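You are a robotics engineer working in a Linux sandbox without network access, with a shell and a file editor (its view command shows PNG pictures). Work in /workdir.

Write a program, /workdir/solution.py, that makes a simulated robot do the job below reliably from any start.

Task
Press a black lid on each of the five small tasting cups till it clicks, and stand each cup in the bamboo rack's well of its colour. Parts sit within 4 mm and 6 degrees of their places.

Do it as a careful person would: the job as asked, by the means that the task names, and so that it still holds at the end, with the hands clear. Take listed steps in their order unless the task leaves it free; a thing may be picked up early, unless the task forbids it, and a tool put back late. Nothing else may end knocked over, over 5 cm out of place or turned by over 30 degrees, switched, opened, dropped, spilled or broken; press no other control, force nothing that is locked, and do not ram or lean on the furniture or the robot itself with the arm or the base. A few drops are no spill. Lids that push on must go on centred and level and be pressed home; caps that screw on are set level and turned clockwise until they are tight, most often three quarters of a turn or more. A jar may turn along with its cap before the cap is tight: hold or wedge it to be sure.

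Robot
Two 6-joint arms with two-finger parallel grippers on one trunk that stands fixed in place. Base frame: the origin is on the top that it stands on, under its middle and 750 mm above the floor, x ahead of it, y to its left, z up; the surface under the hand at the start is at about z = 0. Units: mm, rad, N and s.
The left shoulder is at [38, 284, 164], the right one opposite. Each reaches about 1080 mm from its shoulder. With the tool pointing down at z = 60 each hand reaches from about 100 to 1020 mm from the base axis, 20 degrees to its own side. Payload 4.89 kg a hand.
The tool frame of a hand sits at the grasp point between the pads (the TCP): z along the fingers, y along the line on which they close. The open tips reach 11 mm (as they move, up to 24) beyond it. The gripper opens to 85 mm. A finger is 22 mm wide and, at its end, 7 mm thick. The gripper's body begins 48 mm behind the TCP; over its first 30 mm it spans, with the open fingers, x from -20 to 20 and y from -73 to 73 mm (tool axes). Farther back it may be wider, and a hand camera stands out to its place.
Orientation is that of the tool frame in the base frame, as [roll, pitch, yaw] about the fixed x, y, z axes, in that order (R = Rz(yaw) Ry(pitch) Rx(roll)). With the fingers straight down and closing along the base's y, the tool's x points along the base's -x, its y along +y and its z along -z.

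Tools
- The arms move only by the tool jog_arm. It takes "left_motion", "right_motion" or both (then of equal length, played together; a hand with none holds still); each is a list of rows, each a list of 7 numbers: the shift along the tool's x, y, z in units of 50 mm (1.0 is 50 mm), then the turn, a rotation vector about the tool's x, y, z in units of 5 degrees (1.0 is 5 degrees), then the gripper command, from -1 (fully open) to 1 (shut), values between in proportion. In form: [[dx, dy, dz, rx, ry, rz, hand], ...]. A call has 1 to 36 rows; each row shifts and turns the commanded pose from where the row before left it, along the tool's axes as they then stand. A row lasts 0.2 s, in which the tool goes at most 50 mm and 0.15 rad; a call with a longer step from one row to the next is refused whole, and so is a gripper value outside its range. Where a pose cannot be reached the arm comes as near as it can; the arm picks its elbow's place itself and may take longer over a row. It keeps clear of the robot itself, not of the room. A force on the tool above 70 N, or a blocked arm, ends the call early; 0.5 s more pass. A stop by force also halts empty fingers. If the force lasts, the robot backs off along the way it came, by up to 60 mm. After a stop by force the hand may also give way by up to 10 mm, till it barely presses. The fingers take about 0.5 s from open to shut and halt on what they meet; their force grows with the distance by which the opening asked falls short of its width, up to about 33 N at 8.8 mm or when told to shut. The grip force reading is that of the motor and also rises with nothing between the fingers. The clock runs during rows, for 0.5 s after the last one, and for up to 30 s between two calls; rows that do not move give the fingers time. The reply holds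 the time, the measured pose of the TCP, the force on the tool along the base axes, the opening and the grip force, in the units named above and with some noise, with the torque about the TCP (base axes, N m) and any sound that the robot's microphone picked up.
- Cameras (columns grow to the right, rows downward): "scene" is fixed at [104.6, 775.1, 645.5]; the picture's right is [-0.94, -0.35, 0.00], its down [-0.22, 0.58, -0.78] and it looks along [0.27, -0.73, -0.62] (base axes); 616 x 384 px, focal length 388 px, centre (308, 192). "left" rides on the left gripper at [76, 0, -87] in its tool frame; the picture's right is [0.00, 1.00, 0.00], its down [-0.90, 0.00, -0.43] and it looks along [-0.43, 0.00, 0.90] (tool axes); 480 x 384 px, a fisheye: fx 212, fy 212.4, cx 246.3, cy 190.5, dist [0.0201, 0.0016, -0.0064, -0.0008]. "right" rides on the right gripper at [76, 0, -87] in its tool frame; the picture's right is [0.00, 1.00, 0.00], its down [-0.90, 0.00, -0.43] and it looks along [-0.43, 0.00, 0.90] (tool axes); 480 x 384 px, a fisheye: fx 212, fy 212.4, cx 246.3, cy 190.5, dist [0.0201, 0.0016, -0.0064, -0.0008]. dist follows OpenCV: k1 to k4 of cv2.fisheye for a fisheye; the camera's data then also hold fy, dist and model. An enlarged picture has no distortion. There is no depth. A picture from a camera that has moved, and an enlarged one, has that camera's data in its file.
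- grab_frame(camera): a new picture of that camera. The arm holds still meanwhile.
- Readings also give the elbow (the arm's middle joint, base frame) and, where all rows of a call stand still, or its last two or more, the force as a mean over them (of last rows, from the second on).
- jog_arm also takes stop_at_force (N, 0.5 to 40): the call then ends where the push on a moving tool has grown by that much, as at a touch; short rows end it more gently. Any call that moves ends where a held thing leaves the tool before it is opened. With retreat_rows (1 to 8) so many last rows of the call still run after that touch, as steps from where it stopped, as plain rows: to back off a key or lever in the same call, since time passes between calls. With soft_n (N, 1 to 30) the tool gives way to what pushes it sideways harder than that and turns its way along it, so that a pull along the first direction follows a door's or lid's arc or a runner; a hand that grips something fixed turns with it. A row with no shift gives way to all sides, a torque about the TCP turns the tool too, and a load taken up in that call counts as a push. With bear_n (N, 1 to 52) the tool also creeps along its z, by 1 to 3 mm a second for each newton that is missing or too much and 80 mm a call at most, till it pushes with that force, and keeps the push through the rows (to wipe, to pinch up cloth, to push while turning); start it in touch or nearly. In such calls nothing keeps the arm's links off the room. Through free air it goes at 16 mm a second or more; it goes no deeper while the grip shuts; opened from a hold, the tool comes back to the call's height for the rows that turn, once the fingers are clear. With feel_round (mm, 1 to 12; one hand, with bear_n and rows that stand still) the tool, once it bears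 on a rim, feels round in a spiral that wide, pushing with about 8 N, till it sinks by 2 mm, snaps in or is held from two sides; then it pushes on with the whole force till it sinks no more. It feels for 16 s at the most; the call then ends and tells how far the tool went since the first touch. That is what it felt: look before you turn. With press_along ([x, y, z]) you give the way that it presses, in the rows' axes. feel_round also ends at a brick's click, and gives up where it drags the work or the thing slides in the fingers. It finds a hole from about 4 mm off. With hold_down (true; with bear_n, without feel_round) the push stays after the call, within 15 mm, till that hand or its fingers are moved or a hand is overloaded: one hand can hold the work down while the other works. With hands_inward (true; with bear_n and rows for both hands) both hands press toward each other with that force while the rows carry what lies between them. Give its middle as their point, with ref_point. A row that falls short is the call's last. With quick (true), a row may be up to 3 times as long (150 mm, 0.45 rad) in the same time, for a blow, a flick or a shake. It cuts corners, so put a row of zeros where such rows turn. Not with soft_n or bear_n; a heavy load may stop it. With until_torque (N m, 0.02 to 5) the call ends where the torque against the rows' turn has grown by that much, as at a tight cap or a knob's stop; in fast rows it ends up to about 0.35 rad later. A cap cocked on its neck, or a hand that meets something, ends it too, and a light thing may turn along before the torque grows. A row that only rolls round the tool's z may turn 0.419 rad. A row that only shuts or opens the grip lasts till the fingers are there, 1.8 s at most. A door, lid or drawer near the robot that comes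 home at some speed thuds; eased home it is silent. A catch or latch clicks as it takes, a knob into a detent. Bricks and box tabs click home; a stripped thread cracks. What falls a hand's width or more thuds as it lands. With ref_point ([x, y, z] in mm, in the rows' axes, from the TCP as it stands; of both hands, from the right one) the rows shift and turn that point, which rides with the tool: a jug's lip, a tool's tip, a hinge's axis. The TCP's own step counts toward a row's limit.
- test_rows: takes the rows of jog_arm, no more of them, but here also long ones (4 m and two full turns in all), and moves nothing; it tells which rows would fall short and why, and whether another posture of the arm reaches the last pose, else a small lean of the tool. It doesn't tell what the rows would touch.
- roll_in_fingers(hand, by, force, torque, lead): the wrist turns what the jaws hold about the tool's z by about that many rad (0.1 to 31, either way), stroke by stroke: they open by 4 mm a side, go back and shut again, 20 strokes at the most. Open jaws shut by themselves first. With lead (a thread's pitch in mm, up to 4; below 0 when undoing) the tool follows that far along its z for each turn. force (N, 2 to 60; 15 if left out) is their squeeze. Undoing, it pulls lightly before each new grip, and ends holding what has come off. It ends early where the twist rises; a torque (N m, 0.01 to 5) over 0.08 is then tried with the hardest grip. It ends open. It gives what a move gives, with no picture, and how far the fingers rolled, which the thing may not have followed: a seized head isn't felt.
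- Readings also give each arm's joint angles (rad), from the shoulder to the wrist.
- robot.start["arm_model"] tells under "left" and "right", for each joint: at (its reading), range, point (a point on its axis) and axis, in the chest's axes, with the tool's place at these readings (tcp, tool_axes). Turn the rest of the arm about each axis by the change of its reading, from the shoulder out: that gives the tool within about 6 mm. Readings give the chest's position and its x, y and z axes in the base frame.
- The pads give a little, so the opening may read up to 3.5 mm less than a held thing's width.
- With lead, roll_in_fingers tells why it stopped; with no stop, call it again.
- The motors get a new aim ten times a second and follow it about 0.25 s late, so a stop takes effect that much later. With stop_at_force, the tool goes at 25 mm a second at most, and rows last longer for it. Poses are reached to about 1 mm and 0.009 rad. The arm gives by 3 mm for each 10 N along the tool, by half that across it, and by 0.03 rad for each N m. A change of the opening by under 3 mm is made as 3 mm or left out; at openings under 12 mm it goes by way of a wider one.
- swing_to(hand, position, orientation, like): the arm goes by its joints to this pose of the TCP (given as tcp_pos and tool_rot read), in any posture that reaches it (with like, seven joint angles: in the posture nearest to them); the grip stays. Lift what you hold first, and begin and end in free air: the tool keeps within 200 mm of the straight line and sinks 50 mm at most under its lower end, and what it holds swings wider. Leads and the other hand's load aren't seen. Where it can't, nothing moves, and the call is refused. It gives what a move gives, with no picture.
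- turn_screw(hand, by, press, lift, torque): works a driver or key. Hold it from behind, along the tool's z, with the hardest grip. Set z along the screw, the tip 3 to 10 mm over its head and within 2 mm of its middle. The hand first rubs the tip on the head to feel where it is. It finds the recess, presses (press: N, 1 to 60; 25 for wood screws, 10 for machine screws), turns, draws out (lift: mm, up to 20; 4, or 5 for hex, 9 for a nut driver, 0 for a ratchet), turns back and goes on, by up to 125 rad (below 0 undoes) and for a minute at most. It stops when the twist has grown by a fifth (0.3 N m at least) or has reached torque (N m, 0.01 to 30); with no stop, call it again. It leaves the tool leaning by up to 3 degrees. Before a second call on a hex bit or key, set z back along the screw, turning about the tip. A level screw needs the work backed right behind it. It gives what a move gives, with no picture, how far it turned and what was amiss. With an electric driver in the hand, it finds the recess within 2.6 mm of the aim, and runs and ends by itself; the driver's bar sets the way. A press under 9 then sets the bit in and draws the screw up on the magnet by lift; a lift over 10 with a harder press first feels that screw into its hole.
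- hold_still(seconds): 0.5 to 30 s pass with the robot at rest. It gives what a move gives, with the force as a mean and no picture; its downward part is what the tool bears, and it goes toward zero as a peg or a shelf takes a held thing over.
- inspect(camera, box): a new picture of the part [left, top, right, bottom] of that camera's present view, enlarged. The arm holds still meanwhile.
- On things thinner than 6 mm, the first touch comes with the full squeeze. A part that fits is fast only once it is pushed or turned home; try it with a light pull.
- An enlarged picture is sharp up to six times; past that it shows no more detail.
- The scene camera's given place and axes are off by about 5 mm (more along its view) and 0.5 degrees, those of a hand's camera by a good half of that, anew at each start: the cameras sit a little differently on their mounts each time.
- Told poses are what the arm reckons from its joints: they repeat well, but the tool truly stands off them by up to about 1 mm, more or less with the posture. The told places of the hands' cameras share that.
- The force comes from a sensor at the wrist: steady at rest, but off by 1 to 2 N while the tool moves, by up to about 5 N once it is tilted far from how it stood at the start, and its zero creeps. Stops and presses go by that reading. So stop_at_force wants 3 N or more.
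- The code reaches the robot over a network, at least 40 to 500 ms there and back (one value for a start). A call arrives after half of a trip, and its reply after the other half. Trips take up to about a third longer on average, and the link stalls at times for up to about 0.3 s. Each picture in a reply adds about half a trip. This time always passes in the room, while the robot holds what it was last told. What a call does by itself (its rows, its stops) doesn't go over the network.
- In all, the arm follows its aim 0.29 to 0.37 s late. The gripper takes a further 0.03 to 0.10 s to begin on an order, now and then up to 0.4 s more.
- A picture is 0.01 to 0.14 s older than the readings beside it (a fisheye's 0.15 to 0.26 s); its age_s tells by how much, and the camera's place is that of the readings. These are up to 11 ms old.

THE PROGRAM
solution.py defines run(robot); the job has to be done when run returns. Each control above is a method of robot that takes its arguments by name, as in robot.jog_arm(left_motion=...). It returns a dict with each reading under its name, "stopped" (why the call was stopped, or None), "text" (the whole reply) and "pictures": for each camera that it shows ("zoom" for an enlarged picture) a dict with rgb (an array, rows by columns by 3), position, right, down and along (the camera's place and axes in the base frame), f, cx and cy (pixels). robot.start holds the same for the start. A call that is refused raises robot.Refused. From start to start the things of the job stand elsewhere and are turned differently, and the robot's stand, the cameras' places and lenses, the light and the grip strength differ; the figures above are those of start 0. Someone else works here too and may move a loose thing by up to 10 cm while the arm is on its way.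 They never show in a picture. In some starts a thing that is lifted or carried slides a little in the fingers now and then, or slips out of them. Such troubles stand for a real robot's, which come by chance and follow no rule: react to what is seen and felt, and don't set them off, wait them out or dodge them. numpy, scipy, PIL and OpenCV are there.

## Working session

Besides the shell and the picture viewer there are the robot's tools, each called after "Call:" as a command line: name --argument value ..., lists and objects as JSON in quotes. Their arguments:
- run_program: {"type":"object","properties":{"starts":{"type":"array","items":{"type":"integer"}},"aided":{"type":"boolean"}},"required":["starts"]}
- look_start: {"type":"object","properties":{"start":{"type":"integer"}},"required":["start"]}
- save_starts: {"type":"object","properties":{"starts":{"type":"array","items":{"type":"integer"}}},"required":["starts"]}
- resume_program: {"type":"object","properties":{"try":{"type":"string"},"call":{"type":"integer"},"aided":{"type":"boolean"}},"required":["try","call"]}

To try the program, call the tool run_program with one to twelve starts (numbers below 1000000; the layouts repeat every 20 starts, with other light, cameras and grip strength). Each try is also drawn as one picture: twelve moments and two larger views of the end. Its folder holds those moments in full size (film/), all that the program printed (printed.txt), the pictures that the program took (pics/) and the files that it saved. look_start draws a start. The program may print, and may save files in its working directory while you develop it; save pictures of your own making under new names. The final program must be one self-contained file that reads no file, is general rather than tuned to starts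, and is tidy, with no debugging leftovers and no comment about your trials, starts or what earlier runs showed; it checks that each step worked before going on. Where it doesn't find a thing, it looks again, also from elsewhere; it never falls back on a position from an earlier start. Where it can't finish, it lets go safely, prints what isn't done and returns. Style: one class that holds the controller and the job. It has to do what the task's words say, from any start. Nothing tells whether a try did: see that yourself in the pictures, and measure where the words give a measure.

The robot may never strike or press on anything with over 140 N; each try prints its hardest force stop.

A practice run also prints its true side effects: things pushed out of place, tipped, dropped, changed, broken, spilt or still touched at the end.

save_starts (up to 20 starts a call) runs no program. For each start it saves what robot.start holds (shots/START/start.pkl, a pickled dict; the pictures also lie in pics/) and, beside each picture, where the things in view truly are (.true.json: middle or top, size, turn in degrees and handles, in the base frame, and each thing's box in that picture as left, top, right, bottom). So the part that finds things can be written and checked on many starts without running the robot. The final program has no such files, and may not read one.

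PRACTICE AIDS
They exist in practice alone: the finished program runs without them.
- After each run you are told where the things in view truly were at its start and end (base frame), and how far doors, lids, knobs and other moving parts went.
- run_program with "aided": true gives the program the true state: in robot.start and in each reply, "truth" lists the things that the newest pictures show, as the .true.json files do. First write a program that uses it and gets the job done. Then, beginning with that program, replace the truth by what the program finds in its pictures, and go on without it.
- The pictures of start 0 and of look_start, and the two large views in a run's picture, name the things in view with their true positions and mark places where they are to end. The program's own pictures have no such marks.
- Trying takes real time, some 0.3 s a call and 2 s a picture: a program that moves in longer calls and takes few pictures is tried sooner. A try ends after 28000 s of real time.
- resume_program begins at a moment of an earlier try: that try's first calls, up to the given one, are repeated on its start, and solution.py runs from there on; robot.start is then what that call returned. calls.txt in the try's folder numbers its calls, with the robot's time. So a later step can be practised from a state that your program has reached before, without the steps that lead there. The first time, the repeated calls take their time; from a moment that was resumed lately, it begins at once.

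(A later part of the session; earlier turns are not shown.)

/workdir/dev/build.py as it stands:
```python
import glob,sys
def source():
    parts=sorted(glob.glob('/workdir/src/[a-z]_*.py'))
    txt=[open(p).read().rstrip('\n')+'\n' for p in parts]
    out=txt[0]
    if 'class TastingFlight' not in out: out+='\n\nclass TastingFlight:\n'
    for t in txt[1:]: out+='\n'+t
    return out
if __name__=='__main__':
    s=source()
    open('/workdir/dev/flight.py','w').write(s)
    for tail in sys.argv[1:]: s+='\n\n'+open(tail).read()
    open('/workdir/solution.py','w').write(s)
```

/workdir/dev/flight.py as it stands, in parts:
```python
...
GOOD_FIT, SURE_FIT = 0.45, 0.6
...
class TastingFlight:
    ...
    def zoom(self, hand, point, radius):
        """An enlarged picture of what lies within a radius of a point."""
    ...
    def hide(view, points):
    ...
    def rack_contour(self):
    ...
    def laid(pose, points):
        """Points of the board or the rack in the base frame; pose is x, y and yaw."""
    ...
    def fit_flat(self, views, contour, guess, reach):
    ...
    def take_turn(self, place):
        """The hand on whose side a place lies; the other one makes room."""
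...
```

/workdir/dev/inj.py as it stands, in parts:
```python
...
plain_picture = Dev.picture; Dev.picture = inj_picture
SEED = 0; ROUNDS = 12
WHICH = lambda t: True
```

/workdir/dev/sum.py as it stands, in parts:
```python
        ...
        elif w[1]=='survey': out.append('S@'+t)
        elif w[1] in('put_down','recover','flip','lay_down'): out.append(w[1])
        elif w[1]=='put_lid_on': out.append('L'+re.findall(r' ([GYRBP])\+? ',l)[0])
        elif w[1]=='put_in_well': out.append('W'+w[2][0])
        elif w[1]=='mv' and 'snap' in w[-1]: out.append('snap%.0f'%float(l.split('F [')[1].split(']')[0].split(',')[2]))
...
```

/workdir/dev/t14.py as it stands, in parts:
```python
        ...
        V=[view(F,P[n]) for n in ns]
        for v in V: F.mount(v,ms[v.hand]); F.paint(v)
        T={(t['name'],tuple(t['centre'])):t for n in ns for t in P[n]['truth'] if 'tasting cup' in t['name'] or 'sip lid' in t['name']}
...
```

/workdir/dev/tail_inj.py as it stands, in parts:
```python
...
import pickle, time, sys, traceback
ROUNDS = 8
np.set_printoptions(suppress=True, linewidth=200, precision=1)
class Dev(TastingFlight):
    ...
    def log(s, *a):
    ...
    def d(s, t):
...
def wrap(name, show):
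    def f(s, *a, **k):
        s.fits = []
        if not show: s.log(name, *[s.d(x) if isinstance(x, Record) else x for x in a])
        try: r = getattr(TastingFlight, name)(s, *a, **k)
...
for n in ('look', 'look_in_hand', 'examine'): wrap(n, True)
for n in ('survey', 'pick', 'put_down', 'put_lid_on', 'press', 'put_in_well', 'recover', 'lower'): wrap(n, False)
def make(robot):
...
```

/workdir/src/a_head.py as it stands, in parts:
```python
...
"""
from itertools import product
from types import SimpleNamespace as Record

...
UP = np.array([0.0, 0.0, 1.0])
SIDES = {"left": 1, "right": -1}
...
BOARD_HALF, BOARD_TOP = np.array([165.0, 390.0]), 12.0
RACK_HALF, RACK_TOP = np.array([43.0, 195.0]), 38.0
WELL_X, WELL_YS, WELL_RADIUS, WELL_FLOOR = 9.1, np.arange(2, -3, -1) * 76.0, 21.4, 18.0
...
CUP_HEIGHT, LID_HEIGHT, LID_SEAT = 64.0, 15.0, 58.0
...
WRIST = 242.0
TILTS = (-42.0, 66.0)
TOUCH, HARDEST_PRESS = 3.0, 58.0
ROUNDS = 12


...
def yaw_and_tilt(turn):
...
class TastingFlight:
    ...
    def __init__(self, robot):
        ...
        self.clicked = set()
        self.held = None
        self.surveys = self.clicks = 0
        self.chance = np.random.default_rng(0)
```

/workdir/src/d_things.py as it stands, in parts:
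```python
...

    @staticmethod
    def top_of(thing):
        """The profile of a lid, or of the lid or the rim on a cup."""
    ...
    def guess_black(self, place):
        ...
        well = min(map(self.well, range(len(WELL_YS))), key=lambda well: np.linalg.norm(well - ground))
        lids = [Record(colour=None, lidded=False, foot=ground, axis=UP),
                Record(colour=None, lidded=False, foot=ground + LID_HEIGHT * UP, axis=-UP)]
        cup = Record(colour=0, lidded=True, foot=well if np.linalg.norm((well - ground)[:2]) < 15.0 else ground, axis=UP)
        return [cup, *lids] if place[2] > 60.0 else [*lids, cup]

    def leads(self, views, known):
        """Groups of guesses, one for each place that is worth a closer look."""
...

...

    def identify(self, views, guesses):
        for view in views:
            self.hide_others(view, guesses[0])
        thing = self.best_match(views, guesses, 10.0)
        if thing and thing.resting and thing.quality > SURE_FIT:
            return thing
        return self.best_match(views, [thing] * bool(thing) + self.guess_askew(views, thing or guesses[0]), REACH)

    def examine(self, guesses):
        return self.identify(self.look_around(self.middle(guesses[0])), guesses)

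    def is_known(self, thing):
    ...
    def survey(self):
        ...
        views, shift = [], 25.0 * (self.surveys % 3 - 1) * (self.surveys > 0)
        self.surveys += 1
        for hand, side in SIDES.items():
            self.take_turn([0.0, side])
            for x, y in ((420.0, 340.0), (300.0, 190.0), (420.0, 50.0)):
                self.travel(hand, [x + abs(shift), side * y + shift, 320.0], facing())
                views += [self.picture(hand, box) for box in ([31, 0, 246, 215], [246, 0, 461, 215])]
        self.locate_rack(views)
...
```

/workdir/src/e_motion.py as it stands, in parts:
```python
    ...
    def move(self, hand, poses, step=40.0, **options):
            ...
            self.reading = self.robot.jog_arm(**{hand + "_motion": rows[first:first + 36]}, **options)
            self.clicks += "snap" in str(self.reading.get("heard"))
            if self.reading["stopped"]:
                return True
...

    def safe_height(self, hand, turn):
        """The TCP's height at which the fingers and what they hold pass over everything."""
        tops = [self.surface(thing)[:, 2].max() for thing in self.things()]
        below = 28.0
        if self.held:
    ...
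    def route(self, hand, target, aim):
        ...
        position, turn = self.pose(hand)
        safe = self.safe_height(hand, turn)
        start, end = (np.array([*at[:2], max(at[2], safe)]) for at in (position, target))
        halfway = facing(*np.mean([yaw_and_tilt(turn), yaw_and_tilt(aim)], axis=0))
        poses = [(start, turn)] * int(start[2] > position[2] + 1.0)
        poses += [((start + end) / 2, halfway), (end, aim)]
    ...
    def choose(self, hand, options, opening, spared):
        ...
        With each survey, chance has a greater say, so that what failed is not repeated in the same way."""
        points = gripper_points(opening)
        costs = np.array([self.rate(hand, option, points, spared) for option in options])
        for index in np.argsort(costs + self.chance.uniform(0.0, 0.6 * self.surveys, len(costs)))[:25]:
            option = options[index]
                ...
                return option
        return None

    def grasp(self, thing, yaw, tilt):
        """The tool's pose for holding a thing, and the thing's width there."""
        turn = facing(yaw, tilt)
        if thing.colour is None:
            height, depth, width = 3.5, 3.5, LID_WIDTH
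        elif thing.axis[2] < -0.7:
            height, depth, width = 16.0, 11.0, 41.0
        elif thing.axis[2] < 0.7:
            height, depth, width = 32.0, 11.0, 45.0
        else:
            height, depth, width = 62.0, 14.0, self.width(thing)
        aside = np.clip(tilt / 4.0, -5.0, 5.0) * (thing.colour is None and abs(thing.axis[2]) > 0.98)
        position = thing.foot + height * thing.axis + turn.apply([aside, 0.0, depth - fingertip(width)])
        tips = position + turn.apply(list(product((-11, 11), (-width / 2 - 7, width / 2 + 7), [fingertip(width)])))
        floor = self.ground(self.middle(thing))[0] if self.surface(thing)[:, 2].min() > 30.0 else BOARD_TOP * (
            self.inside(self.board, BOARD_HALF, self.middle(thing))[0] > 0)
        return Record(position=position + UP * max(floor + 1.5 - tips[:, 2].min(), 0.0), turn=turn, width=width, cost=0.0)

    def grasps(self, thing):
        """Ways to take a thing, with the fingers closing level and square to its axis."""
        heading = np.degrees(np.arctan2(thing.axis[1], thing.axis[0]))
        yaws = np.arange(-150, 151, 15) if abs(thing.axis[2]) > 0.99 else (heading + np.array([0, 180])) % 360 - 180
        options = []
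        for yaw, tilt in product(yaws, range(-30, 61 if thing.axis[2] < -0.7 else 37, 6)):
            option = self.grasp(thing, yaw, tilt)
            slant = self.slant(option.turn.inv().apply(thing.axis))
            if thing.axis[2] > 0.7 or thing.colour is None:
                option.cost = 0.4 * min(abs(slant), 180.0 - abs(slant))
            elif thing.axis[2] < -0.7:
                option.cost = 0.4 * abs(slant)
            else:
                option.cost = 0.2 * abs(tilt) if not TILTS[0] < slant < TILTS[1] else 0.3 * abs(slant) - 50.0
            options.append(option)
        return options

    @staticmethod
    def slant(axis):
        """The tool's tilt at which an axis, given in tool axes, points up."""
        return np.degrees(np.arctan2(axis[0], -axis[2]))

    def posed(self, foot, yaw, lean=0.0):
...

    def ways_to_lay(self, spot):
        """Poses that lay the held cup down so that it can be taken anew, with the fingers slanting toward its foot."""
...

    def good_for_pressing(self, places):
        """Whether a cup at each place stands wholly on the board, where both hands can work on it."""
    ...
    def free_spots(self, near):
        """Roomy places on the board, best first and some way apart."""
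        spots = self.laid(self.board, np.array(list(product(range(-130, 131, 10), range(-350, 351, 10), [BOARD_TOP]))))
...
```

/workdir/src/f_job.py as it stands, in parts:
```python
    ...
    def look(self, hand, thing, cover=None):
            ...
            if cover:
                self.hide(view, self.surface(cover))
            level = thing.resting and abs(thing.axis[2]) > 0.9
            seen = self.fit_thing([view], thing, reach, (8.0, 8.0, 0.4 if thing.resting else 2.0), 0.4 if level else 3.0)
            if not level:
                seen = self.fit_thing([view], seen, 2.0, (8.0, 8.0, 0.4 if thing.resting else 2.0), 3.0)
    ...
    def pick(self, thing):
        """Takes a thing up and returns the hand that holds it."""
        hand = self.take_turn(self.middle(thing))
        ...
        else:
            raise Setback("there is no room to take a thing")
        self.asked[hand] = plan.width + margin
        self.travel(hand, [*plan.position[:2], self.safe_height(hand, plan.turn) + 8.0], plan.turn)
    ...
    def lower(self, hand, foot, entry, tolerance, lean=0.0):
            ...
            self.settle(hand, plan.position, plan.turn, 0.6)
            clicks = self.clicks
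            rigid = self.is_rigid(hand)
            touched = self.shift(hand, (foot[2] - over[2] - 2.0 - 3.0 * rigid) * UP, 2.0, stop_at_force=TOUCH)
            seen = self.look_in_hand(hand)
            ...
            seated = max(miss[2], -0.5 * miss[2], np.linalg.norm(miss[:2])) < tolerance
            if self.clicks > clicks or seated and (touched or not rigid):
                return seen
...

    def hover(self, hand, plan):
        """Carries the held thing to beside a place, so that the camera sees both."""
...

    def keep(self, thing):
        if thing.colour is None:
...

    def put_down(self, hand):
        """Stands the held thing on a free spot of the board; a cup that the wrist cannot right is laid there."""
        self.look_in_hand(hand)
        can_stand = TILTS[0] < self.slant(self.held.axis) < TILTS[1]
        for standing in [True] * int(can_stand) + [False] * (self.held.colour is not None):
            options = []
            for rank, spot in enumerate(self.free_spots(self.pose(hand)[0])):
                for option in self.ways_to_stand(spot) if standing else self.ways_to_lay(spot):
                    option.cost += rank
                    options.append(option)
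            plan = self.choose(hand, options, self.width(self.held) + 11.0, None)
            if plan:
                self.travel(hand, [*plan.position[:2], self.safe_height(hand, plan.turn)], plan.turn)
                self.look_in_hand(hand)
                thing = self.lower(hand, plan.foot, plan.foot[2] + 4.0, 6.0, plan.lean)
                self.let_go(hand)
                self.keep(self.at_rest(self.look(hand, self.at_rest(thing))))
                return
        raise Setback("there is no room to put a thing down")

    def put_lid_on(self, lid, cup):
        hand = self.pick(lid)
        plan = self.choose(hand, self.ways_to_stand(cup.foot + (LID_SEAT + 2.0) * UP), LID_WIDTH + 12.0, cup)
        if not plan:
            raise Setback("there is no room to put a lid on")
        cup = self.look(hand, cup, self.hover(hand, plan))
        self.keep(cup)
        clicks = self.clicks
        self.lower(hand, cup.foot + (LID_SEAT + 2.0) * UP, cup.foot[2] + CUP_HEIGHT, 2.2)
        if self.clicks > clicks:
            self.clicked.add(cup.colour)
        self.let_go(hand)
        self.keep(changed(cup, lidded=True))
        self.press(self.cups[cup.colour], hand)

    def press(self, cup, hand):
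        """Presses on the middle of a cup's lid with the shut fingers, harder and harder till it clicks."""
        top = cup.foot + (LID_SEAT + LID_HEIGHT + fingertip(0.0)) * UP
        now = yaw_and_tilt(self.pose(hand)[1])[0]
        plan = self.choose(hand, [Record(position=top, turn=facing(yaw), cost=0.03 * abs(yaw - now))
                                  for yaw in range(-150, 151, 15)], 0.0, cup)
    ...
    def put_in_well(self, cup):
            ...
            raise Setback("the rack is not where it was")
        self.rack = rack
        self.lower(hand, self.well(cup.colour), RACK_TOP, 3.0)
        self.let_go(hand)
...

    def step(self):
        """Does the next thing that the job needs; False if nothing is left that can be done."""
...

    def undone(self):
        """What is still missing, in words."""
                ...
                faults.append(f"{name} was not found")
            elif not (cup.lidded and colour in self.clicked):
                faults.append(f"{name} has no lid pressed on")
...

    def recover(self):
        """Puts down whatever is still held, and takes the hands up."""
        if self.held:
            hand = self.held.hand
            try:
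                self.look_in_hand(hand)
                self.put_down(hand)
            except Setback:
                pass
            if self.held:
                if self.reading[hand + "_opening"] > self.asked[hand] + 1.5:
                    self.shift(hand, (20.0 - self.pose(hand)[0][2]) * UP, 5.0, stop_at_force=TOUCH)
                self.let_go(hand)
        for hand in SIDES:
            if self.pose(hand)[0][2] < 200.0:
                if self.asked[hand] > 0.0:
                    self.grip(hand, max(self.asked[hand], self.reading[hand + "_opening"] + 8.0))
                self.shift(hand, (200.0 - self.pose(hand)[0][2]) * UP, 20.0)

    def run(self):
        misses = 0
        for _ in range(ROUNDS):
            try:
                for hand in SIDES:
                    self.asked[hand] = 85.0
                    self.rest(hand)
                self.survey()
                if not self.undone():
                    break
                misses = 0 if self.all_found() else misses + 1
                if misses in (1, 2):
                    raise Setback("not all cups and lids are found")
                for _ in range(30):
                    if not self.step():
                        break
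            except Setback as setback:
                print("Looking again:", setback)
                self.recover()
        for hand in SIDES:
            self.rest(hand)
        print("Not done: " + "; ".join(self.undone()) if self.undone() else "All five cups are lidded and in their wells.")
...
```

```bash
cd /workdir; cp -r src src_ctx4; python3 - <<'E'
import re
def sub(p,pairs):
    s=open(p).read()
    for a,b in pairs:
        assert s.count(a)==1,(p,a,s.count(a)); s=s.replace(a,b)
    open(p,'w').write(s)
def between(p,a,b,new):
    s=open(p).read(); i=s.index(a); j=s.index(b,i) if b else len(s); open(p,'w').write(s[:i]+new+s[j:])

sub('src/a_head.py',[('''TILTS = (-42.0, 66.0)
TOUCH, HARDEST_PRESS = 3.0, 58.0
ROUNDS = 12
''','''
# The tilts at which a cup can be stood up, the utmost tilts, and the lean from which a lid still drops upright.
TILTS, UTMOST_TILTS, TIPPING = (-42.0, 66.0), (-52.0, 79.0), 63.0
TOUCH, HARDEST_PRESS = 3.0, 58.0
ROUNDS, PATIENCE = 30, 8
'''),
('''        self.held = None
        self.surveys = self.clicks = 0
''','''        self.held = self.lost_at = self.last_aim = None
        self.surveys = 0
''')])

sub('src/d_things.py',[('LEAST','0.45'),('* NTOP','* 8'),('REACH)','8.0)'),
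('''        lids = [Record(colour=None, lidded=False, foot=ground, axis=UP),
                Record(colour=None, lidded=False, foot=ground + LID_HEIGHT * UP, axis=-UP)]
        cup = Record(colour=0, lidded=True, foot=well if np.linalg.norm((well - ground)[:2]) < 15.0 else ground, axis=UP)
        return [cup, *lids] if place[2] > 60.0 else [*lids, cup]
''','''        middle = ground + UP * (LID_HEIGHT / 2 + CUP_HEIGHT * (place[2] > 60.0))
        cup = Record(colour=0, lidded=True, foot=well if np.linalg.norm((well - ground)[:2]) < 15.0 else ground, axis=UP)
        return [*self.variants(None, [(middle, UP), (middle, -UP)]), cup]
'''),
('[x + abs(shift), side','[x + 2.0 * abs(shift), side')])

sub('src/e_motion.py',[('''            self.clicks += "snap" in str(self.reading.get("heard"))
''','''            if self.cups and "snap" in str(self.reading.get("heard")):
                self.clicked.add(min(self.cups.values(), key=lambda cup: self.distance(cup, self.pose(hand)[0])).colour)
'''),
('''        halfway = facing(*np.mean([yaw_and_tilt(turn), yaw_and_tilt(aim)], axis=0))
''','''        yaws, tilts = np.transpose([yaw_and_tilt(turn), yaw_and_tilt(aim)])
        halfway = facing(yaws.mean(), tilts.mean() * (np.ptp(yaws) < 50.0))
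'''),
('def safe_height(self, hand, turn):','def safe_height(self):'),('self.safe_height(hand, turn)','self.safe_height()'),
('''        points = gripper_points(opening)
''','''        points = gripper_points(opening)
        self.last_aim = options[0].position if options else self.last_aim
'''),
('0.6 * self.surveys, len','0.6 * min(self.surveys, 15), len'),
])
between('src/e_motion.py','    def grasp(self','    @staticmethod\n    def slant','''    def grasp(self, thing, yaw, tilt):
        """The tool's pose for holding a thing, and the thing's width there."""
        turn, aside = facing(yaw, tilt), 0.0
        if thing.colour is None:
            height, width = 3.5, LID_WIDTH
            depth = (3.5 if thing.axis[2] > 0.0 else 7.0) + abs(turn.inv().apply(thing.axis)[1]) * width / 2
            aside = np.clip(tilt / 4.0, -4.5, 4.5) * (abs(thing.axis[2]) > 0.98)
        elif thing.axis[2] < -0.7:
            height, depth, width = 16.0, 11.0, 41.0
        elif thing.axis[2] < 0.7:
            height, depth, width = 32.0, 11.0, 45.0
        else:
            height, depth, width = 62.0, 14.0, self.width(thing)
        position = thing.foot + height * thing.axis + turn.apply([aside, 0.0, depth - fingertip(width)])
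        tips = position + turn.apply(list(product((-11, 11), (-width / 2 - 7, width / 2 + 7), [fingertip(width)])))
        floor = self.ground(self.middle(thing))[0] if self.surface(thing)[:, 2].min() > 30.0 else BOARD_TOP * (
            self.inside(self.board, BOARD_HALF, self.middle(thing))[0] > 0)
        return Record(position=position + UP * max(floor + 1.5 - tips[:, 2].min(), 0.0), turn=turn, width=width, cost=0.0)

    def grasps(self, thing):
        """Ways to take a thing, with the fingers closing level and square to its axis; those that can right it cost less."""
        heading = np.degrees(np.arctan2(thing.axis[1], thing.axis[0]))
        yaws = [*range(-150, 151, 15), *((heading + np.array([0, 180])) % 360 - 180)]
        options = []
        for yaw, tilt in product(yaws, range(-42, 67, 6) if thing.axis[2] < -0.3 else range(-30, 37, 6)):
            axis = facing(yaw, tilt).inv().apply(thing.axis)
            if abs(axis[1]) > 0.18:
                continue
            option, slant = self.grasp(thing, yaw, tilt), self.slant(axis)
            if thing.axis[2] > 0.7:
                option.cost = 0.4 * abs(slant)
            elif thing.colour is None:
                rightable = UTMOST_TILTS[0] - TIPPING < slant < UTMOST_TILTS[1] + TIPPING
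                option.cost = 0.2 * abs(tilt) + 0.1 * abs(slant) - 60.0 * rightable
            elif thing.axis[2] < -0.7:
                option.cost = 0.4 * abs(slant)
            else:
                option.cost = 0.3 * abs(slant) - 50.0 if TILTS[0] < slant < TILTS[1] else 0.2 * abs(tilt)
            option.cost += 100.0 * abs(axis[1])
            options.append(option)
        return options

''')
between('src/e_motion.py','    def ways_to_lay','    def good_for_pressing','''    def ways_to_put_down(self, spot):
        """Poses that put the held thing on a spot.

        A lid may lean, as it drops flat. What the wrist cannot right is put down so that it can be taken anew."""
        lid = self.held.colour is None
        leans = (20.0, 40.0, 54.0, TIPPING, 160.0, 180.0) if lid else (90.0 - np.degrees(LYING_SLOPES[self.held.lidded]),)
        least, most = UTMOST_TILTS if lid else TILTS
        options = []
        for yaw, lean in product(range(-150, 151, 15), (0.0, *leans, *np.negative(leans))):
            if not least < self.slant(self.held.axis) - lean < most:
                continue
            thing = changed(self.held, foot=spot, axis=facing(yaw, -lean).apply(-UP))
            thing.foot = 2.0 * spot - [*self.middle(thing)[:2], self.surface(thing)[:, 2].min()]
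            option = self.posed(thing.foot, yaw, lean)
            option.cost = 0.2 * min(abs(lean), 180.0 - abs(lean)) + 60.0 * (abs(lean) > TIPPING)
            if lean and not lid:
                again = self.grasp(thing, yaw if lean > 0 else yaw % 360 - 180, -30.0)
                option.cost += self.rate(self.hand_for(spot), again, gripper_points(again.width + 14.0), None)
            options.append(option)
        return options

''')
sub('src/e_motion.py',[('''        """Roomy places on the board, best first and some way apart."""''','''        """Roomy places on the board, not far from a place but clear of it; best first and some way apart."""'''),
('''for thing in self.things()]
                      + [45.0''','''for thing in self.things()]
                      + [np.linalg.norm((spots - near)[:, :2], axis=1), 45.0''')])

p='src/f_job.py'
s=open(p).read(); s=re.sub(r'self\.safe_height\(hand, (plan\.)?turn\)','self.safe_height()',s); open(p,'w').write(s)
sub(p,[('''                self.hide(view, self.surface(cover))
''','''                self.hide(view, self.surface(cover))
            if reach > 6.0:
                self.hide_others(view, thing)
'''),
('"""Takes a thing up and returns the hand that holds it."""','"""Takes a thing up and returns the hand that holds it; None if there is no room for the fingers."""'),
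('''            raise Setback("there is no room to take a thing")
''','''            return None
'''),
('''            clicks = self.clicks
            rigid = self.is_rigid(hand)
''','''            clicks, rigid = len(self.clicked), self.is_rigid(hand)
'''),
('if self.clicks > clicks or seated','if len(self.clicked) > clicks or seated'),
])
between(p,'    def hover','    def keep','''    def carry(self, hand, plan, aside=0.0):
        """Carries the held thing over a pose, or to beside it so that the camera sees what is below."""
        over = plan.position + plan.turn.apply([-aside, 0.0, 0.0])
        self.travel(hand, [*over[:2], self.safe_height()], plan.turn)
        return self.look_in_hand(hand)

''')
between(p,'    def put_down','        self.rack = rack\n','''    def put_down(self, hand):
        """Puts the held thing on a free spot of the board, upright if it can."""
        self.look_in_hand(hand)
        options = [changed(option, cost=option.cost + rank) for rank, spot in enumerate(self.free_spots(self.pose(hand)[0]))
                   for option in self.ways_to_put_down(spot)]
        plan = self.choose(hand, options, self.width(self.held) + 11.0, None)
        if not plan:
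            raise Setback("there is no room to put a thing down")
        self.carry(hand, plan)
        thing = self.lower(hand, plan.foot, plan.foot[2] + 4.0, 6.0, plan.lean)
        self.let_go(hand)
        thing = self.examine(self.guess_black(thing.foot - 16.0 * thing.axis) if thing.colour is None else [thing])
        if not thing or self.is_known(thing):
            raise Setback("a thing is not where it was put")
        self.keep(thing)

    def put_lid_on(self, hand, cup):
        """Sets the held lid on a cup and presses it home."""
        self.clicked.discard(cup.colour)
        plan = self.choose(hand, self.ways_to_stand(cup.foot + (LID_SEAT + 2.0) * UP), LID_WIDTH + 12.0, cup)
        if not plan:
            raise Setback("there is no room to put a lid on")
        cup = self.look(hand, cup, self.carry(hand, plan, 62.0))
        self.keep(cup)
        self.lower(hand, cup.foot + (LID_SEAT + 2.0) * UP, cup.foot[2] + CUP_HEIGHT, 2.2)
        self.let_go(hand)
        self.keep(changed(cup, lidded=True))
        self.press(hand, self.cups[cup.colour])

    def press(self, hand, cup):
        """Presses on the middle of a cup's lid with the shut fingers, harder and harder till it clicks."""
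        top = cup.foot + (LID_SEAT + LID_HEIGHT + fingertip(0.0)) * UP
        now = yaw_and_tilt(self.pose(hand)[1])[0]
        plan = self.choose(hand, [Record(position=top, turn=facing(yaw), cost=0.03 * abs(yaw - now))
                                  for yaw in range(-150, 151, 15)], 0.0, cup)
        if not plan:
            raise Setback("there is no room to press a lid")
        self.asked[hand] = 0.0
        self.travel(hand, top + 45.0 * UP, plan.turn)
        seen = self.look(hand, changed(cup, foot=cup.foot + 1.5 * UP))
        top[:2] = (seen.foot + LID_SEAT * seen.axis)[:2]
        self.move(hand, [(top + 10.0 * UP, plan.turn)])
        self.settle(hand, top + 10.0 * UP, plan.turn, 0.7)
        idle, clicks = self.reading[hand + "_contact_force"][2], len(self.clicked)
        most = 15.0 if cup.colour in self.clicked else HARDEST_PRESS
        if not self.shift(hand, -16.0 * UP, 2.0, stop_at_force=TOUCH):
            raise Setback("there is no lid under the fingers")
        if np.linalg.norm(self.look(hand, seen).foot - seen.foot) > 4.0:
            raise Setback("the fingers are not on the lid's middle")
        while len(self.clicked) == clicks and abs(self.reading[hand + "_contact_force"][2] - idle) < most:
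            if self.shift(hand, -2.5 * UP) or self.pose(hand)[0][2] < top[2] - 8.0:
                break
        self.shift(hand, 60.0 * UP, 15.0)
        if cup.colour not in self.clicked:
            raise Setback("a lid did not click")
        self.keep(self.look(hand, changed(cup, foot=np.array([*top[:2], cup.foot[2]]))))

    def put_in_well(self, hand):
        """Stands the held cup in the well of its colour."""
        cup = self.held
        plan = self.choose(hand, self.ways_to_stand(self.well(cup.colour)), LID_WIDTH + 12.0, None)
        if not plan:
            raise Setback("there is no room at a well")
        held = self.carry(hand, plan)
        view = self.zoom(hand, self.laid(self.rack, np.array([-15.0, WELL_YS[cup.colour], RACK_TOP])), 115.0)
        for thing in [held, *self.things()]:
            self.hide(view, self.surface(thing))
        rack, quality = self.fit_flat([view], self.rack_contour(), self.rack, 5.0)
        if quality < GOOD_FIT:
            raise Setback("the rack is not where it was")
''')
between(p,'    def step','    def undone','''    def is_ready(self, cup):
        return cup.lidded and cup.colour in self.clicked

    def is_stray(self, thing):
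        """Whether a thing has to be put on the board anew before the job can go on with it."""
        upright = thing.resting and thing.axis[2] > 0.99
        if thing.colour is None:
            return not upright
        if self.is_ready(thing):
            return not self.is_home(thing) and not (upright and self.ground(thing.foot)[0] < RACK_TOP)
        return not (upright and self.good_for_pressing(thing.foot)[0])

    def chores(self, give_up_lids):
        """What could be done next, most urgent first: a thing to take, and what the hand is to do with it."""
        strays = [thing for thing in self.things() if self.is_stray(thing)]
        for thing in sorted(strays, key=lambda thing: -self.middle(thing)[2]):
            yield thing, self.put_down
        lids = [lid for lid in self.lids if not self.is_stray(lid)]
        cups = [cup for cup in self.cups.values() if not self.is_stray(cup)]
        pairs = product(lids, [cup for cup in cups if not cup.lidded])
        for lid, cup in sorted(pairs, key=lambda pair: np.linalg.norm(pair[0].foot - pair[1].foot)):
            yield lid, partial(self.put_lid_on, cup=cup)
        if give_up_lids or sum(map(self.is_ready, self.cups.values())) == len(WELL_YS):
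            yield from ((cup, self.put_in_well) for cup in cups if self.is_ready(cup) and not self.is_home(cup))

    def neighbours(self):
        """Chores that make room where the job is stuck, or where a thing that is still missing was lost."""
        place = self.last_aim if self.all_found() or self.lost_at is None else self.lost_at
        near = [(np.linalg.norm((self.middle(thing) - place)[:2]) + self.chance.uniform(0.0, 50.0), thing)
                for thing in self.things() if place is not None]
        return [(thing, self.put_down) for gap, thing in sorted(near, key=lambda pair: pair[0]) if gap < 130.0]

    def do_first(self, chores):
        """Does the first of the chores whose thing can be taken; tells whether there was one."""
        for thing, deed in chores:
            hand = self.pick(thing)
            if hand:
                deed(hand)
                return True
        return False

    def note_loose_lids(self):
        """A lid that lies on a cup but has not clicked counts as a loose one, to be set on anew."""
        for cup in list(self.cups.values()):
            if cup.lidded and not self.is_ready(cup) and cup.axis[2] > 0.9:
                cup.lidded = False
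                lid = self.examine([Record(colour=None, lidded=False, foot=cup.foot + LID_SEAT * cup.axis, axis=cup.axis)])
                if lid and not self.is_known(lid):
                    self.keep(lid)

''')
between(p,'    def recover',None,'''    def recover(self):
        """Puts down whatever is still held, and takes the hands up."""
        if self.held:
            hand = self.held.hand
            with suppress(Setback, self.robot.Refused):
                self.put_down(hand)
            if self.held:
                self.lost_at = self.pose(hand)[0]
                if self.reading[hand + "_opening"] > self.asked[hand] + 1.5:
                    self.shift(hand, (20.0 - self.pose(hand)[0][2]) * UP, 5.0, stop_at_force=TOUCH)
                self.let_go(hand)
        for hand in SIDES:
            if self.pose(hand)[0][2] < 200.0:
                if self.asked[hand] > 0.0:
                    self.grip(hand, max(self.asked[hand], self.reading[hand + "_opening"] + 8.0))
                self.shift(hand, (200.0 - self.pose(hand)[0][2]) * UP, 20.0)

    def work(self, stalls):
        """Does chores as long as there are any; stalls counts the rounds that have brought nothing."""
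        self.note_loose_lids()
        if stalls >= 2:
            self.do_first(self.neighbours())
        for _ in range(20):
            if not self.do_first(self.chores(stalls >= PATIENCE - 2)):
                break

    def run(self):
        """Surveys and works in rounds, till a survey shows the job done or the rounds bring nothing more."""
        best = stalls = 0
        while self.surveys < ROUNDS and stalls < PATIENCE:
            try:
                self.survey()
                if not self.undone():
                    break
                self.work(stalls)
            except (Setback, self.robot.Refused) as setback:
                print("Looking again:", setback)
                self.recover()
            score = len(self.clicked) + sum(self.is_ready(cup) and self.is_home(cup) for cup in self.cups.values())
            best, stalls = max(best, score), 0 if score > best else stalls + 1
        for hand in SIDES:
            with suppress(Setback, self.robot.Refused):
                self.rest(hand)
        print("Not done: " + "; ".join(self.undone()) if self.undone() else "All five cups are lidded and in their wells.")


def run(robot):
    TastingFlight(robot).run()
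''')
sub(p,[('elif not (cup.lidded and colour in self.clicked):','elif not self.is_ready(cup):')])
sub('src/a_head.py',[('from itertools import product\n','from contextlib import suppress\nfrom functools import partial\nfrom itertools import product\n')])
sub('src/d_things.py',[('''        self.surveys += 1
        for hand, side in SIDES.items():
''','''        self.surveys += 1
        for hand in SIDES:
            self.asked[hand] = 85.0
            self.rest(hand)
        for hand, side in SIDES.items():
''')])
E
python3 dev/build.py; grep -n "clicks\b" src/*.py; grep -n "hover\|ways_to_lay" src/*.py
cd dev; sed -i 's/F.paint(v)/F.paint(v,81)/' t14.py; timeout 500 python3 t14.py 016_start14 016_start19 017_start3 017_start5 017_start6 017_start7 017_start8 017_start9 017_start10 017_start12 014_start2 015_start11
```

```text
src/f_job.py:101:            clicks, rigid = len(self.clicked), self.is_rigid(hand)
src/f_job.py:106:            if len(self.clicked) > clicks or seated and (touched or not rigid):
src/f_job.py:160:        """Presses on the middle of a cup's lid with the shut fingers, harder and harder till it clicks."""
src/f_job.py:173:        idle, clicks = self.reading[hand + "_contact_force"][2], len(self.clicked)
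src/f_job.py:179:        while len(self.clicked) == clicks and abs(self.reading[hand + "_contact_force"][2] - idle) < most:
016_start14 0 37 g[(0,1),(10,3)] y[(1,1),(11,3)] r[(2,3),(12,1)] b[(13,5),(18,2)] p[(4,2)] s[(5,0)] s[(7,1)] s[(8,3)] s[(9,4)] s[(6,2)]
016_start14 140 33 g[(6,1)] y[(11,1)] r[(9,1)] b[(13,1)] p[(5,1)]
016_start19 0 37 g[(0,3),(9,2)] y[(1,2)] r[(2,2),(25,7)] b[(3,1),(34,7)] p[(4,1),(20,3)] s[(7,1)] s[(8,2)] s[(6,2)] s[(5,2)] s[(10,2)]
016_start19 87 37 g[(0,1),(9,2)] y[(11,1),(27,1)] r[(2,2),(20,4)] b[(3,3),(10,4)] p[(4,1),(13,1)] s[(6,1)] s[(7,2)] s[(5,2)] s[(8,4)]
016_start19 190 33 g[(6,1)] y[(8,1)] r[(9,1)] b[(12,1)] p[(5,2),(29,15)]
017_start3 0 36 g[(0,1),(10,2)] y[(1,1),(23,2)] r[(2,1),(30,6)] b[(11,7),(18,1)] p[(4,1),(13,4)] s[(6,2)] s[(8,5)] s[(5,7)] s[(9,7)] s[(7,5)]
017_start3 120 35 g[(5,1)] y[(10,1)] r[(12,1)] b[(21,1)] p[(6,1)]
017_start5 0 35 g[(0,2),(21,1)] y[(1,3),(12,4)] r[(2,0),(20,2)] b[(14,1),(17,2)] p[(4,1),(10,6)] s[(5,0)] s[(8,4)] s[(9,6)] s[(7,6)] s[(6,4)]
017_start5 149 35 g[(6,1)] y[(12,0)] r[(11,1)] b[(13,1)] p[(5,1)]
017_start6 0 36 g[(0,2),(13,3)] y[(1,0),(32,9)] r[(2,0),(10,4)] b[(18,1),(20,5)] p[(4,1),(11,4)] s[(7,4)] s[(8,2)] s[(5,3)] s[(6,2)] s[(9,4)]
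017_start6 147 32 g[(6,2)] y[(12,1),(18,14)] r[(14,1)] b[(21,3)] p[(5,2)]
017_start7 0 35 g[(0,0),(14,4)] y[(1,1),(19,2)] r[(2,0),(13,4)] b[(11,3),(17,1)] p[(4,0),(10,4)] s[(7,0)] s[(9,8)] s[(6,6)] s[(5,2)] s[(8,3)]
017_start7 140 32 g[(5,1)] y[(8,2)] r[(10,2)] b[(11,1)] p[(4,1)]
017_start8 0 37 g[(0,2),(20,3)] y[(1,2),(8,6)] r[(2,1),(22,3)] b[(3,1),(9,4)] p[(4,3),(13,4)] s[(5,5)] s[(11,7)] s[(6,1)] s[(10,8)] s[(7,6)]
017_start8 141 35 g[(9,3)] y[(20,2)] r[(13,1),(29,14)] b[(22,3)] p[(7,1)]
017_start9 0 37 g[(0,1),(13,1)] y[(1,1),(12,4)] r[(2,2),(10,7)] b[(3,2),(20,8)] p[(4,1),(14,3)] s[(6,0)] s[(7,3)] s[(8,4)] s[(5,7)] s[(9,7)]
017_start9 57 37 g[(0,1),(11,1)] y[(1,1),(14,0)] r[(2,1),(10,6)] b[(18,1),(31,3)] p[(4,1),(13,1)] s[(6,0)] s[(7,3)] s[(8,2)] s[(5,7)] s[(9,4)]
017_start9 125 34 g[(0,0),(10,1)] y[(1,1),(11,4)] r[(2,1),(7,5)] b[(3,1),(9,4)] p[(4,1),(12,2)] s[(8,1)] s[(6,3)] s[(5,7)]
017_start10 0 37 g[(0,1),(10,4)] y[(1,1),(22,1)] r[(2,1),(21,2)] b[(11,6),(18,1)] p[(4,1),(32,5)] s[(5,0)] s[(8,7)] s[(9,5)] s[(7,4)] s[(6,6)]
017_start10 94 37 g[(0,1),(10,2)] y[(1,4),(6,2)] r[(2,3),(7,2)] b[(8,8),(18,2)] p[(4,2),(11,3)] s[(9,7)] s[(5,1)]
017_start10 175 37 g[(6,2)] y[(9,2)] r[(10,2)] b[(14,2)] p[(5,2)]
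017_start12 0 36 g[(0,2),(20,4)] y[(1,2),(11,3)] r[(2,1),(32,6)] b[(12,1),(29,2)] p[(4,2),(10,5)] s[(5,5)] s[(9,2)] s[(6,4)] s[(7,2)] s[(8,6)]
017_start12 149 32 g[(7,2)] y[(14,2)] r[(12,1)] b[(20,2)] p[(6,1)]
014_start2 0 36 g[(0,2),(9,0)] y[(1,0),(22,6)] r[(2,1),(14,6)] b[(3,3)] p[(4,1),(32,7)] s[(5,2)] s[(8,4)] s[(6,4)] s[(7,4)] s[(10,0)]
014_start2 51 37 g[(0,2),(11,0)] y[(1,3),(12,6)] r[(2,3),(32,8)] b[(10,1),(18,1)] p[(4,0),(31,3)] s[(5,2)] s[(9,4)] s[(6,4)] s[(7,4)] s[(8,4)]
014_start2 126 37 g[(0,2),(7,1)] y[(1,0),(6,1)] r[(2,3),(8,3)] b[(5,4),(18,3)] p[(4,1),(9,0)]
015_start11 0 37 g[(0,4),(10,2)] y[(1,0),(11,2)] r[(2,2),(14,4)] b[(3,4)] p[(4,4),(23,0)] s[(6,0)] s[(9,6)] s[(5,1)] s[(7,4)] s[(8,4)]
015_start11 51 37 g[(0,2),(11,2)] y[(1,0),(10,2)] r[(2,2),(13,2)] b[(3,4)] p[(4,4),(20,4)] s[(7,0)] s[(9,6)] s[(5,1)] s[(6,4)] s[(8,4)]
015_start11 87 36 g[(0,2),(10,2)] y[(1,0),(11,2)] r[(2,1),(12,2)] b[(3,3)] p[(4,3),(20,4)] s[(7,0)] s[(9,6)] s[(5,1)] s[(6,4)] s[(8,4)]
```

```bash
cd /workdir; cat > dev/ed.py <<'E'
def sub(p,pairs):
    p='/workdir/'+p; s=open(p).read()
    for a,b in pairs:
        assert s.count(a)==1,(p,a,s.count(a)); s=s.replace(a,b)
    open(p,'w').write(s)
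def between(p,a,b,new):
    p='/workdir/'+p; s=open(p).read(); i=s.index(a); j=s.index(b,i) if b else len(s); open(p,'w').write(s[:i]+new+s[j:])
E
cd dev; python3 - <<'E'
from ed import *
between('src/d_things.py','        middle = ground + UP * (LID_HEIGHT / 2','    def leads','''        cup = Record(colour=0, lidded=True, foot=well if np.linalg.norm((well - ground)[:2]) < 15.0 else ground, axis=UP)
        middle = (cup.foot + LID_SEAT * UP if place[2] > 60.0 else ground) + LID_HEIGHT / 2 * UP
        lids = self.variants(None, [(middle, UP), (middle, -UP)])
        return [cup, *lids] if place[2] > 60.0 else [*lids, cup]

''')
between('src/d_things.py','    def identify','    def examine','''    def identify(self, views, guesses):
        """The thing that the views show: one that rests as guessed, or else one that lies askew there."""
        for view in views:
            self.hide_others(view, guesses[0])
        thing = self.best_match(views, guesses, 10.0)
        if thing and thing.resting and thing.quality > SURE_FIT:
            return thing
        sought = thing or min(guesses, key=lambda guess: guess.colour is not None)
        return self.best_match(views, [thing] * bool(thing) + self.guess_askew(views, sought), 8.0)

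''')
sub('dev/tail.py',[("ROUNDS = 8\n","ROUNDS = 10\n"),("for x in a])","for x in [*a, *k.values()]], s.d(s.held) if s.held else '')"),("'recover', 'lower')","'recover', 'lower', 'neighbours')")])
sub('dev/sum.py',[("'W'+w[2][0]","'W'+w[3][0]"),("'lay_down'","'neighbours'")])
sub('dev/inj.py',[("SEED = 0; ROUNDS = 12","SEED = 0; ROUNDS = 16")])
E
cat tail.py inj.py > tail_inj.py
cat > flip.py <<'E'

# ---- lid flip practice: turn lids over by tipping, then right them
def run(robot):
    s = make(robot); s.survey(); global TIPPING
    for lid in list(s.lids)[:3]:
        try:
            hand = s.take_turn(lid.foot)
            s.grasps = lambda t: [s.grasp(t, y, k) for y in range(-150, 151, 15) for k in (-24, -30)]
            hand = s.pick(lid); del s.grasps
            cups = list(s.cups.values()); spot = s.free_spots(s.pose(hand)[0])[0]
            plan = s.choose(hand, [s.posed(sp + 31 * UP, y, -95.0) for sp in s.free_spots(s.pose(hand)[0]) for y in range(-150, 151, 15)], 70., None)
            s.carry(hand, plan); t = s.lower(hand, plan.foot, plan.foot[2] + 4, 6., plan.lean); s.let_go(hand)
            t = s.examine(s.guess_black(t.foot + 16 * t.axis)); s.keep(t); s.log('## turned', s.d(t))
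            for _ in range(3):
                st = [x for x in s.lids if s.is_stray(x)]
                if not st: break
                if not s.do_first([(st[0], s.put_down)]): s.log('## no grasp'); break
            s.log('## after', [s.d(x) for x in s.lids if s.is_stray(x)])
        except Setback as e:
            s.recover(); s.survey()
E
cd ..; python3 dev/build.py dev/tail.py dev/flip.py
```

```text
(no output)
```

Call:
run_program --starts '[1,4]' --aided true

```text
start 1: the program crashed; ended at 667 s after 322 calls; force stops 0; side effects: flight lid is still touched; picture: runs/020_start1/film.png
truly, at the start (base frame, mm): green tasting cup middle [337.0, -60.0, 44.0], turned 131.0 degrees; yellow tasting cup middle [272.0, -148.0, 44.0], turned 27.0 degrees; red tasting cup middle [231.0, 103.0, 44.0], turned 30.0 degrees; blue tasting cup middle [226.0, -65.0, 44.0], turned 121.0 degrees; purple tasting cup middle [298.0, 144.0, 44.0], turned 162.0 degrees; small sip lid middle [408.0, 244.0, 20.0], turned -90.0 degrees; small sip lid middle [508.0, 314.0, 20.0], turned -65.0 degrees; small sip lid middle [321.0, -323.0, 20.0], turned -123.0 degrees; small sip lid middle [439.0, -287.0, 20.0], turned 124.0 degrees; small sip lid middle [309.0, 300.0, 20.0], turned -21.0 degrees; tasting flight leaflet middle [671.0, -85.0, 133.0], turned -87.0 degrees; sip flap middle [791.0, 188.0, 162.0], turned to 0.0 degrees (shut 0.0, open 184.0); cup lid middle [789.0, 215.0, 153.0], turned 4.0 degrees; sip flap middle [798.0, 318.0, 162.0], turned to 0.0 degrees (shut 0.0, open 184.0); cup lid middle [794.0, 345.0, 153.0], turned 7.0 degrees; bamboo tasting rack middle [458.0, -26.0, 25.0], turned -90.0 degrees
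truly, at the end (base frame, mm): green tasting cup middle [337.0, -60.0, 44.0], turned 131.0 degrees; yellow tasting cup middle [272.0, -148.0, 44.0], turned 27.0 degrees; red tasting cup middle [231.0, 103.0, 44.0], turned 30.0 degrees; blue tasting cup middle [226.0, -65.0, 44.0], turned 121.0 degrees; purple tasting cup middle [298.0, 144.0, 44.0], turned 162.0 degrees; small sip lid middle [323.0, -239.0, 20.0], turned -75.0 degrees; small sip lid middle [508.0, 314.0, 20.0], turned -65.0 degrees; small sip lid middle [281.0, 14.0, 20.0], turned 89.0 degrees; small sip lid middle [439.0, -287.0, 44.0], turned 124.0 degrees; small sip lid middle [309.0, 300.0, 20.0], turned -21.0 degrees; bamboo tasting rack middle [458.0, -26.0, 25.0], turned -90.0 degrees; cream work board middle [388.0, -26.0, 6.0], turned -90.0 degrees; tasting flight leaflet middle [671.0, -85.0, 133.0], turned -87.0 degrees; cup lid middle [415.0, -595.0, 9.0], turned -105.0 degrees; cup lid middle [794.0, 345.0, 153.0], turned 7.0 degrees; sip flap middle [798.0, 318.0, 162.0], turned to 0.0 degrees (shut 0.0, open 184.0)
truly, parts that move: sip flap turns from 0 (shut) to 184 (open) degrees: 0 at the start, 0 to 0 on the way, 0 at the end; sip flap turns from 0 (shut) to 184 (open) degrees: 0 at the start, 0 to 0 on the way, 0 at the end; sip flap turns from 0 (shut) to 184 (open) degrees: 0 at the start, 0 to 0 on the way, 0 at the end; sip flap turns from 0 (shut) to 184 (open) degrees: 0 at the start, 0 to 0 on the way, 0 at the end; sip flap turns from 0 (shut) to 184 (open) degrees: 0 at the start, 0 to 0 on the way, 0 at the end
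Traceback (most recent call last):
  File "solution.py", line 1413, in run
    s.carry(hand, plan); t = s.lower(hand, plan.foot, plan.foot[2] + 4, 6., plan.lean); s.let_go(hand)
    ~~~~~~~^^^^^^^^^^^^
  File "solution.py", line 1137, in carry
    over = plan.position + plan.turn.apply([-aside, 0.0, 0.0])
           ^^^^^^^^^^^^^
AttributeError: 'NoneType' object has no attribute 'position'

start 4: the program ran to its end; ended at 580 s after 360 calls; force stops 0; side effects: none; picture: runs/020_start4/film.png
truly, at the start (base frame, mm): green tasting cup middle [239.0, -156.0, 44.0], turned -155.0 degrees; yellow tasting cup middle [284.0, -316.0, 44.0], turned 140.0 degrees; red tasting cup middle [243.0, 255.0, 44.0], turned 36.0 degrees; blue tasting cup middle [302.0, -59.0, 44.0], turned -69.0 degrees; purple tasting cup middle [199.0, 156.0, 44.0], turned -164.0 degrees; small sip lid middle [358.0, 294.0, 20.0], turned -90.0 degrees; small sip lid middle [482.0, 310.0, 20.0], turned -82.0 degrees; small sip lid middle [199.0, -59.0, 20.0], turned 21.0 degrees; small sip lid middle [417.0, -319.0, 20.0], turned -95.0 degrees; cup lid middle [788.0, 408.0, 153.0], turned 13.0 degrees; sip flap middle [794.0, 381.0, 162.0], turned to 0.0 degrees (shut 0.0, open 184.0); cup lid middle [780.0, 273.0, 153.0], turned 4.0 degrees; sip flap middle [800.0, -126.0, 162.0], turned to 0.0 degrees (shut 0.0, open 184.0); cup lid middle [793.0, -303.0, 153.0], turned 10.0 degrees; paper cup middle [788.0, 408.0, 75.0], turned 13.0 degrees; sip flap middle [782.0, 245.0, 162.0], turned to 0.0 degrees (shut 0.0, open 184.0)
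truly, at the end (base frame, mm): green tasting cup middle [239.0, -156.0, 44.0], turned -155.0 degrees; yellow tasting cup middle [284.0, -316.0, 44.0], turned 140.0 degrees; red tasting cup middle [243.0, 255.0, 44.0], turned 36.0 degrees; blue tasting cup middle [302.0, -59.0, 44.0], turned -69.0 degrees; purple tasting cup middle [199.0, 156.0, 44.0], turned -164.0 degrees; small sip lid middle [334.0, 259.0, 20.0], turned -73.0 degrees; small sip lid middle [482.0, 310.0, 20.0], turned -82.0 degrees; small sip lid middle [357.0, -249.0, 20.0], turned 39.0 degrees; small sip lid middle [244.0, 57.0, 20.0], turned -97.0 degrees; small sip lid middle [189.0, 361.0, 20.0], turned -125.0 degrees; bamboo tasting rack middle [408.0, 24.0, 25.0], turned -90.0 degrees; cream work board middle [338.0, 24.0, 6.0], turned -90.0 degrees; tasting flight leaflet middle [620.0, -11.0, 133.0], turned -88.0 degrees; cup lid middle [788.0, 408.0, 153.0], turned 13.0 degrees; sip flap middle [794.0, 381.0, 162.0], turned to 0.0 degrees (shut 0.0, open 184.0); cup lid middle [780.0, 273.0, 153.0], turned 4.0 degrees
truly, parts that move: sip flap turns from 0 (shut) to 184 (open) degrees: 0 at the start, 0 to 0 on the way, 0 at the end; sip flap turns from 0 (shut) to 184 (open) degrees: 0 at the start, 0 to 0 on the way, 0 at the end; sip flap turns from 0 (shut) to 184 (open) degrees: 0 at the start, 0 to 0 on the way, 0 at the end; sip flap turns from 0 (shut) to 184 (open) degrees: 0 at the start, 0 to 0 on the way, 0 at the end; sip flap turns from 0 (shut) to 184 (open) degrees: 0 at the start, 0 to 0 on the way, 0 at the end; sip flap turns from 0 (shut) to 184 (open) degrees: 0 at the start, 0 to 0 on the way, 0 at the end; sip flap turns from 0 (shut) to 184 (open) degrees: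 0 at the start, 0 to 0 on the way, 0 at the end; sip flap turns from 0 (shut) to 184 (open) degrees: 0 at the start, 0 to 0 on the way, 0 at the end
```

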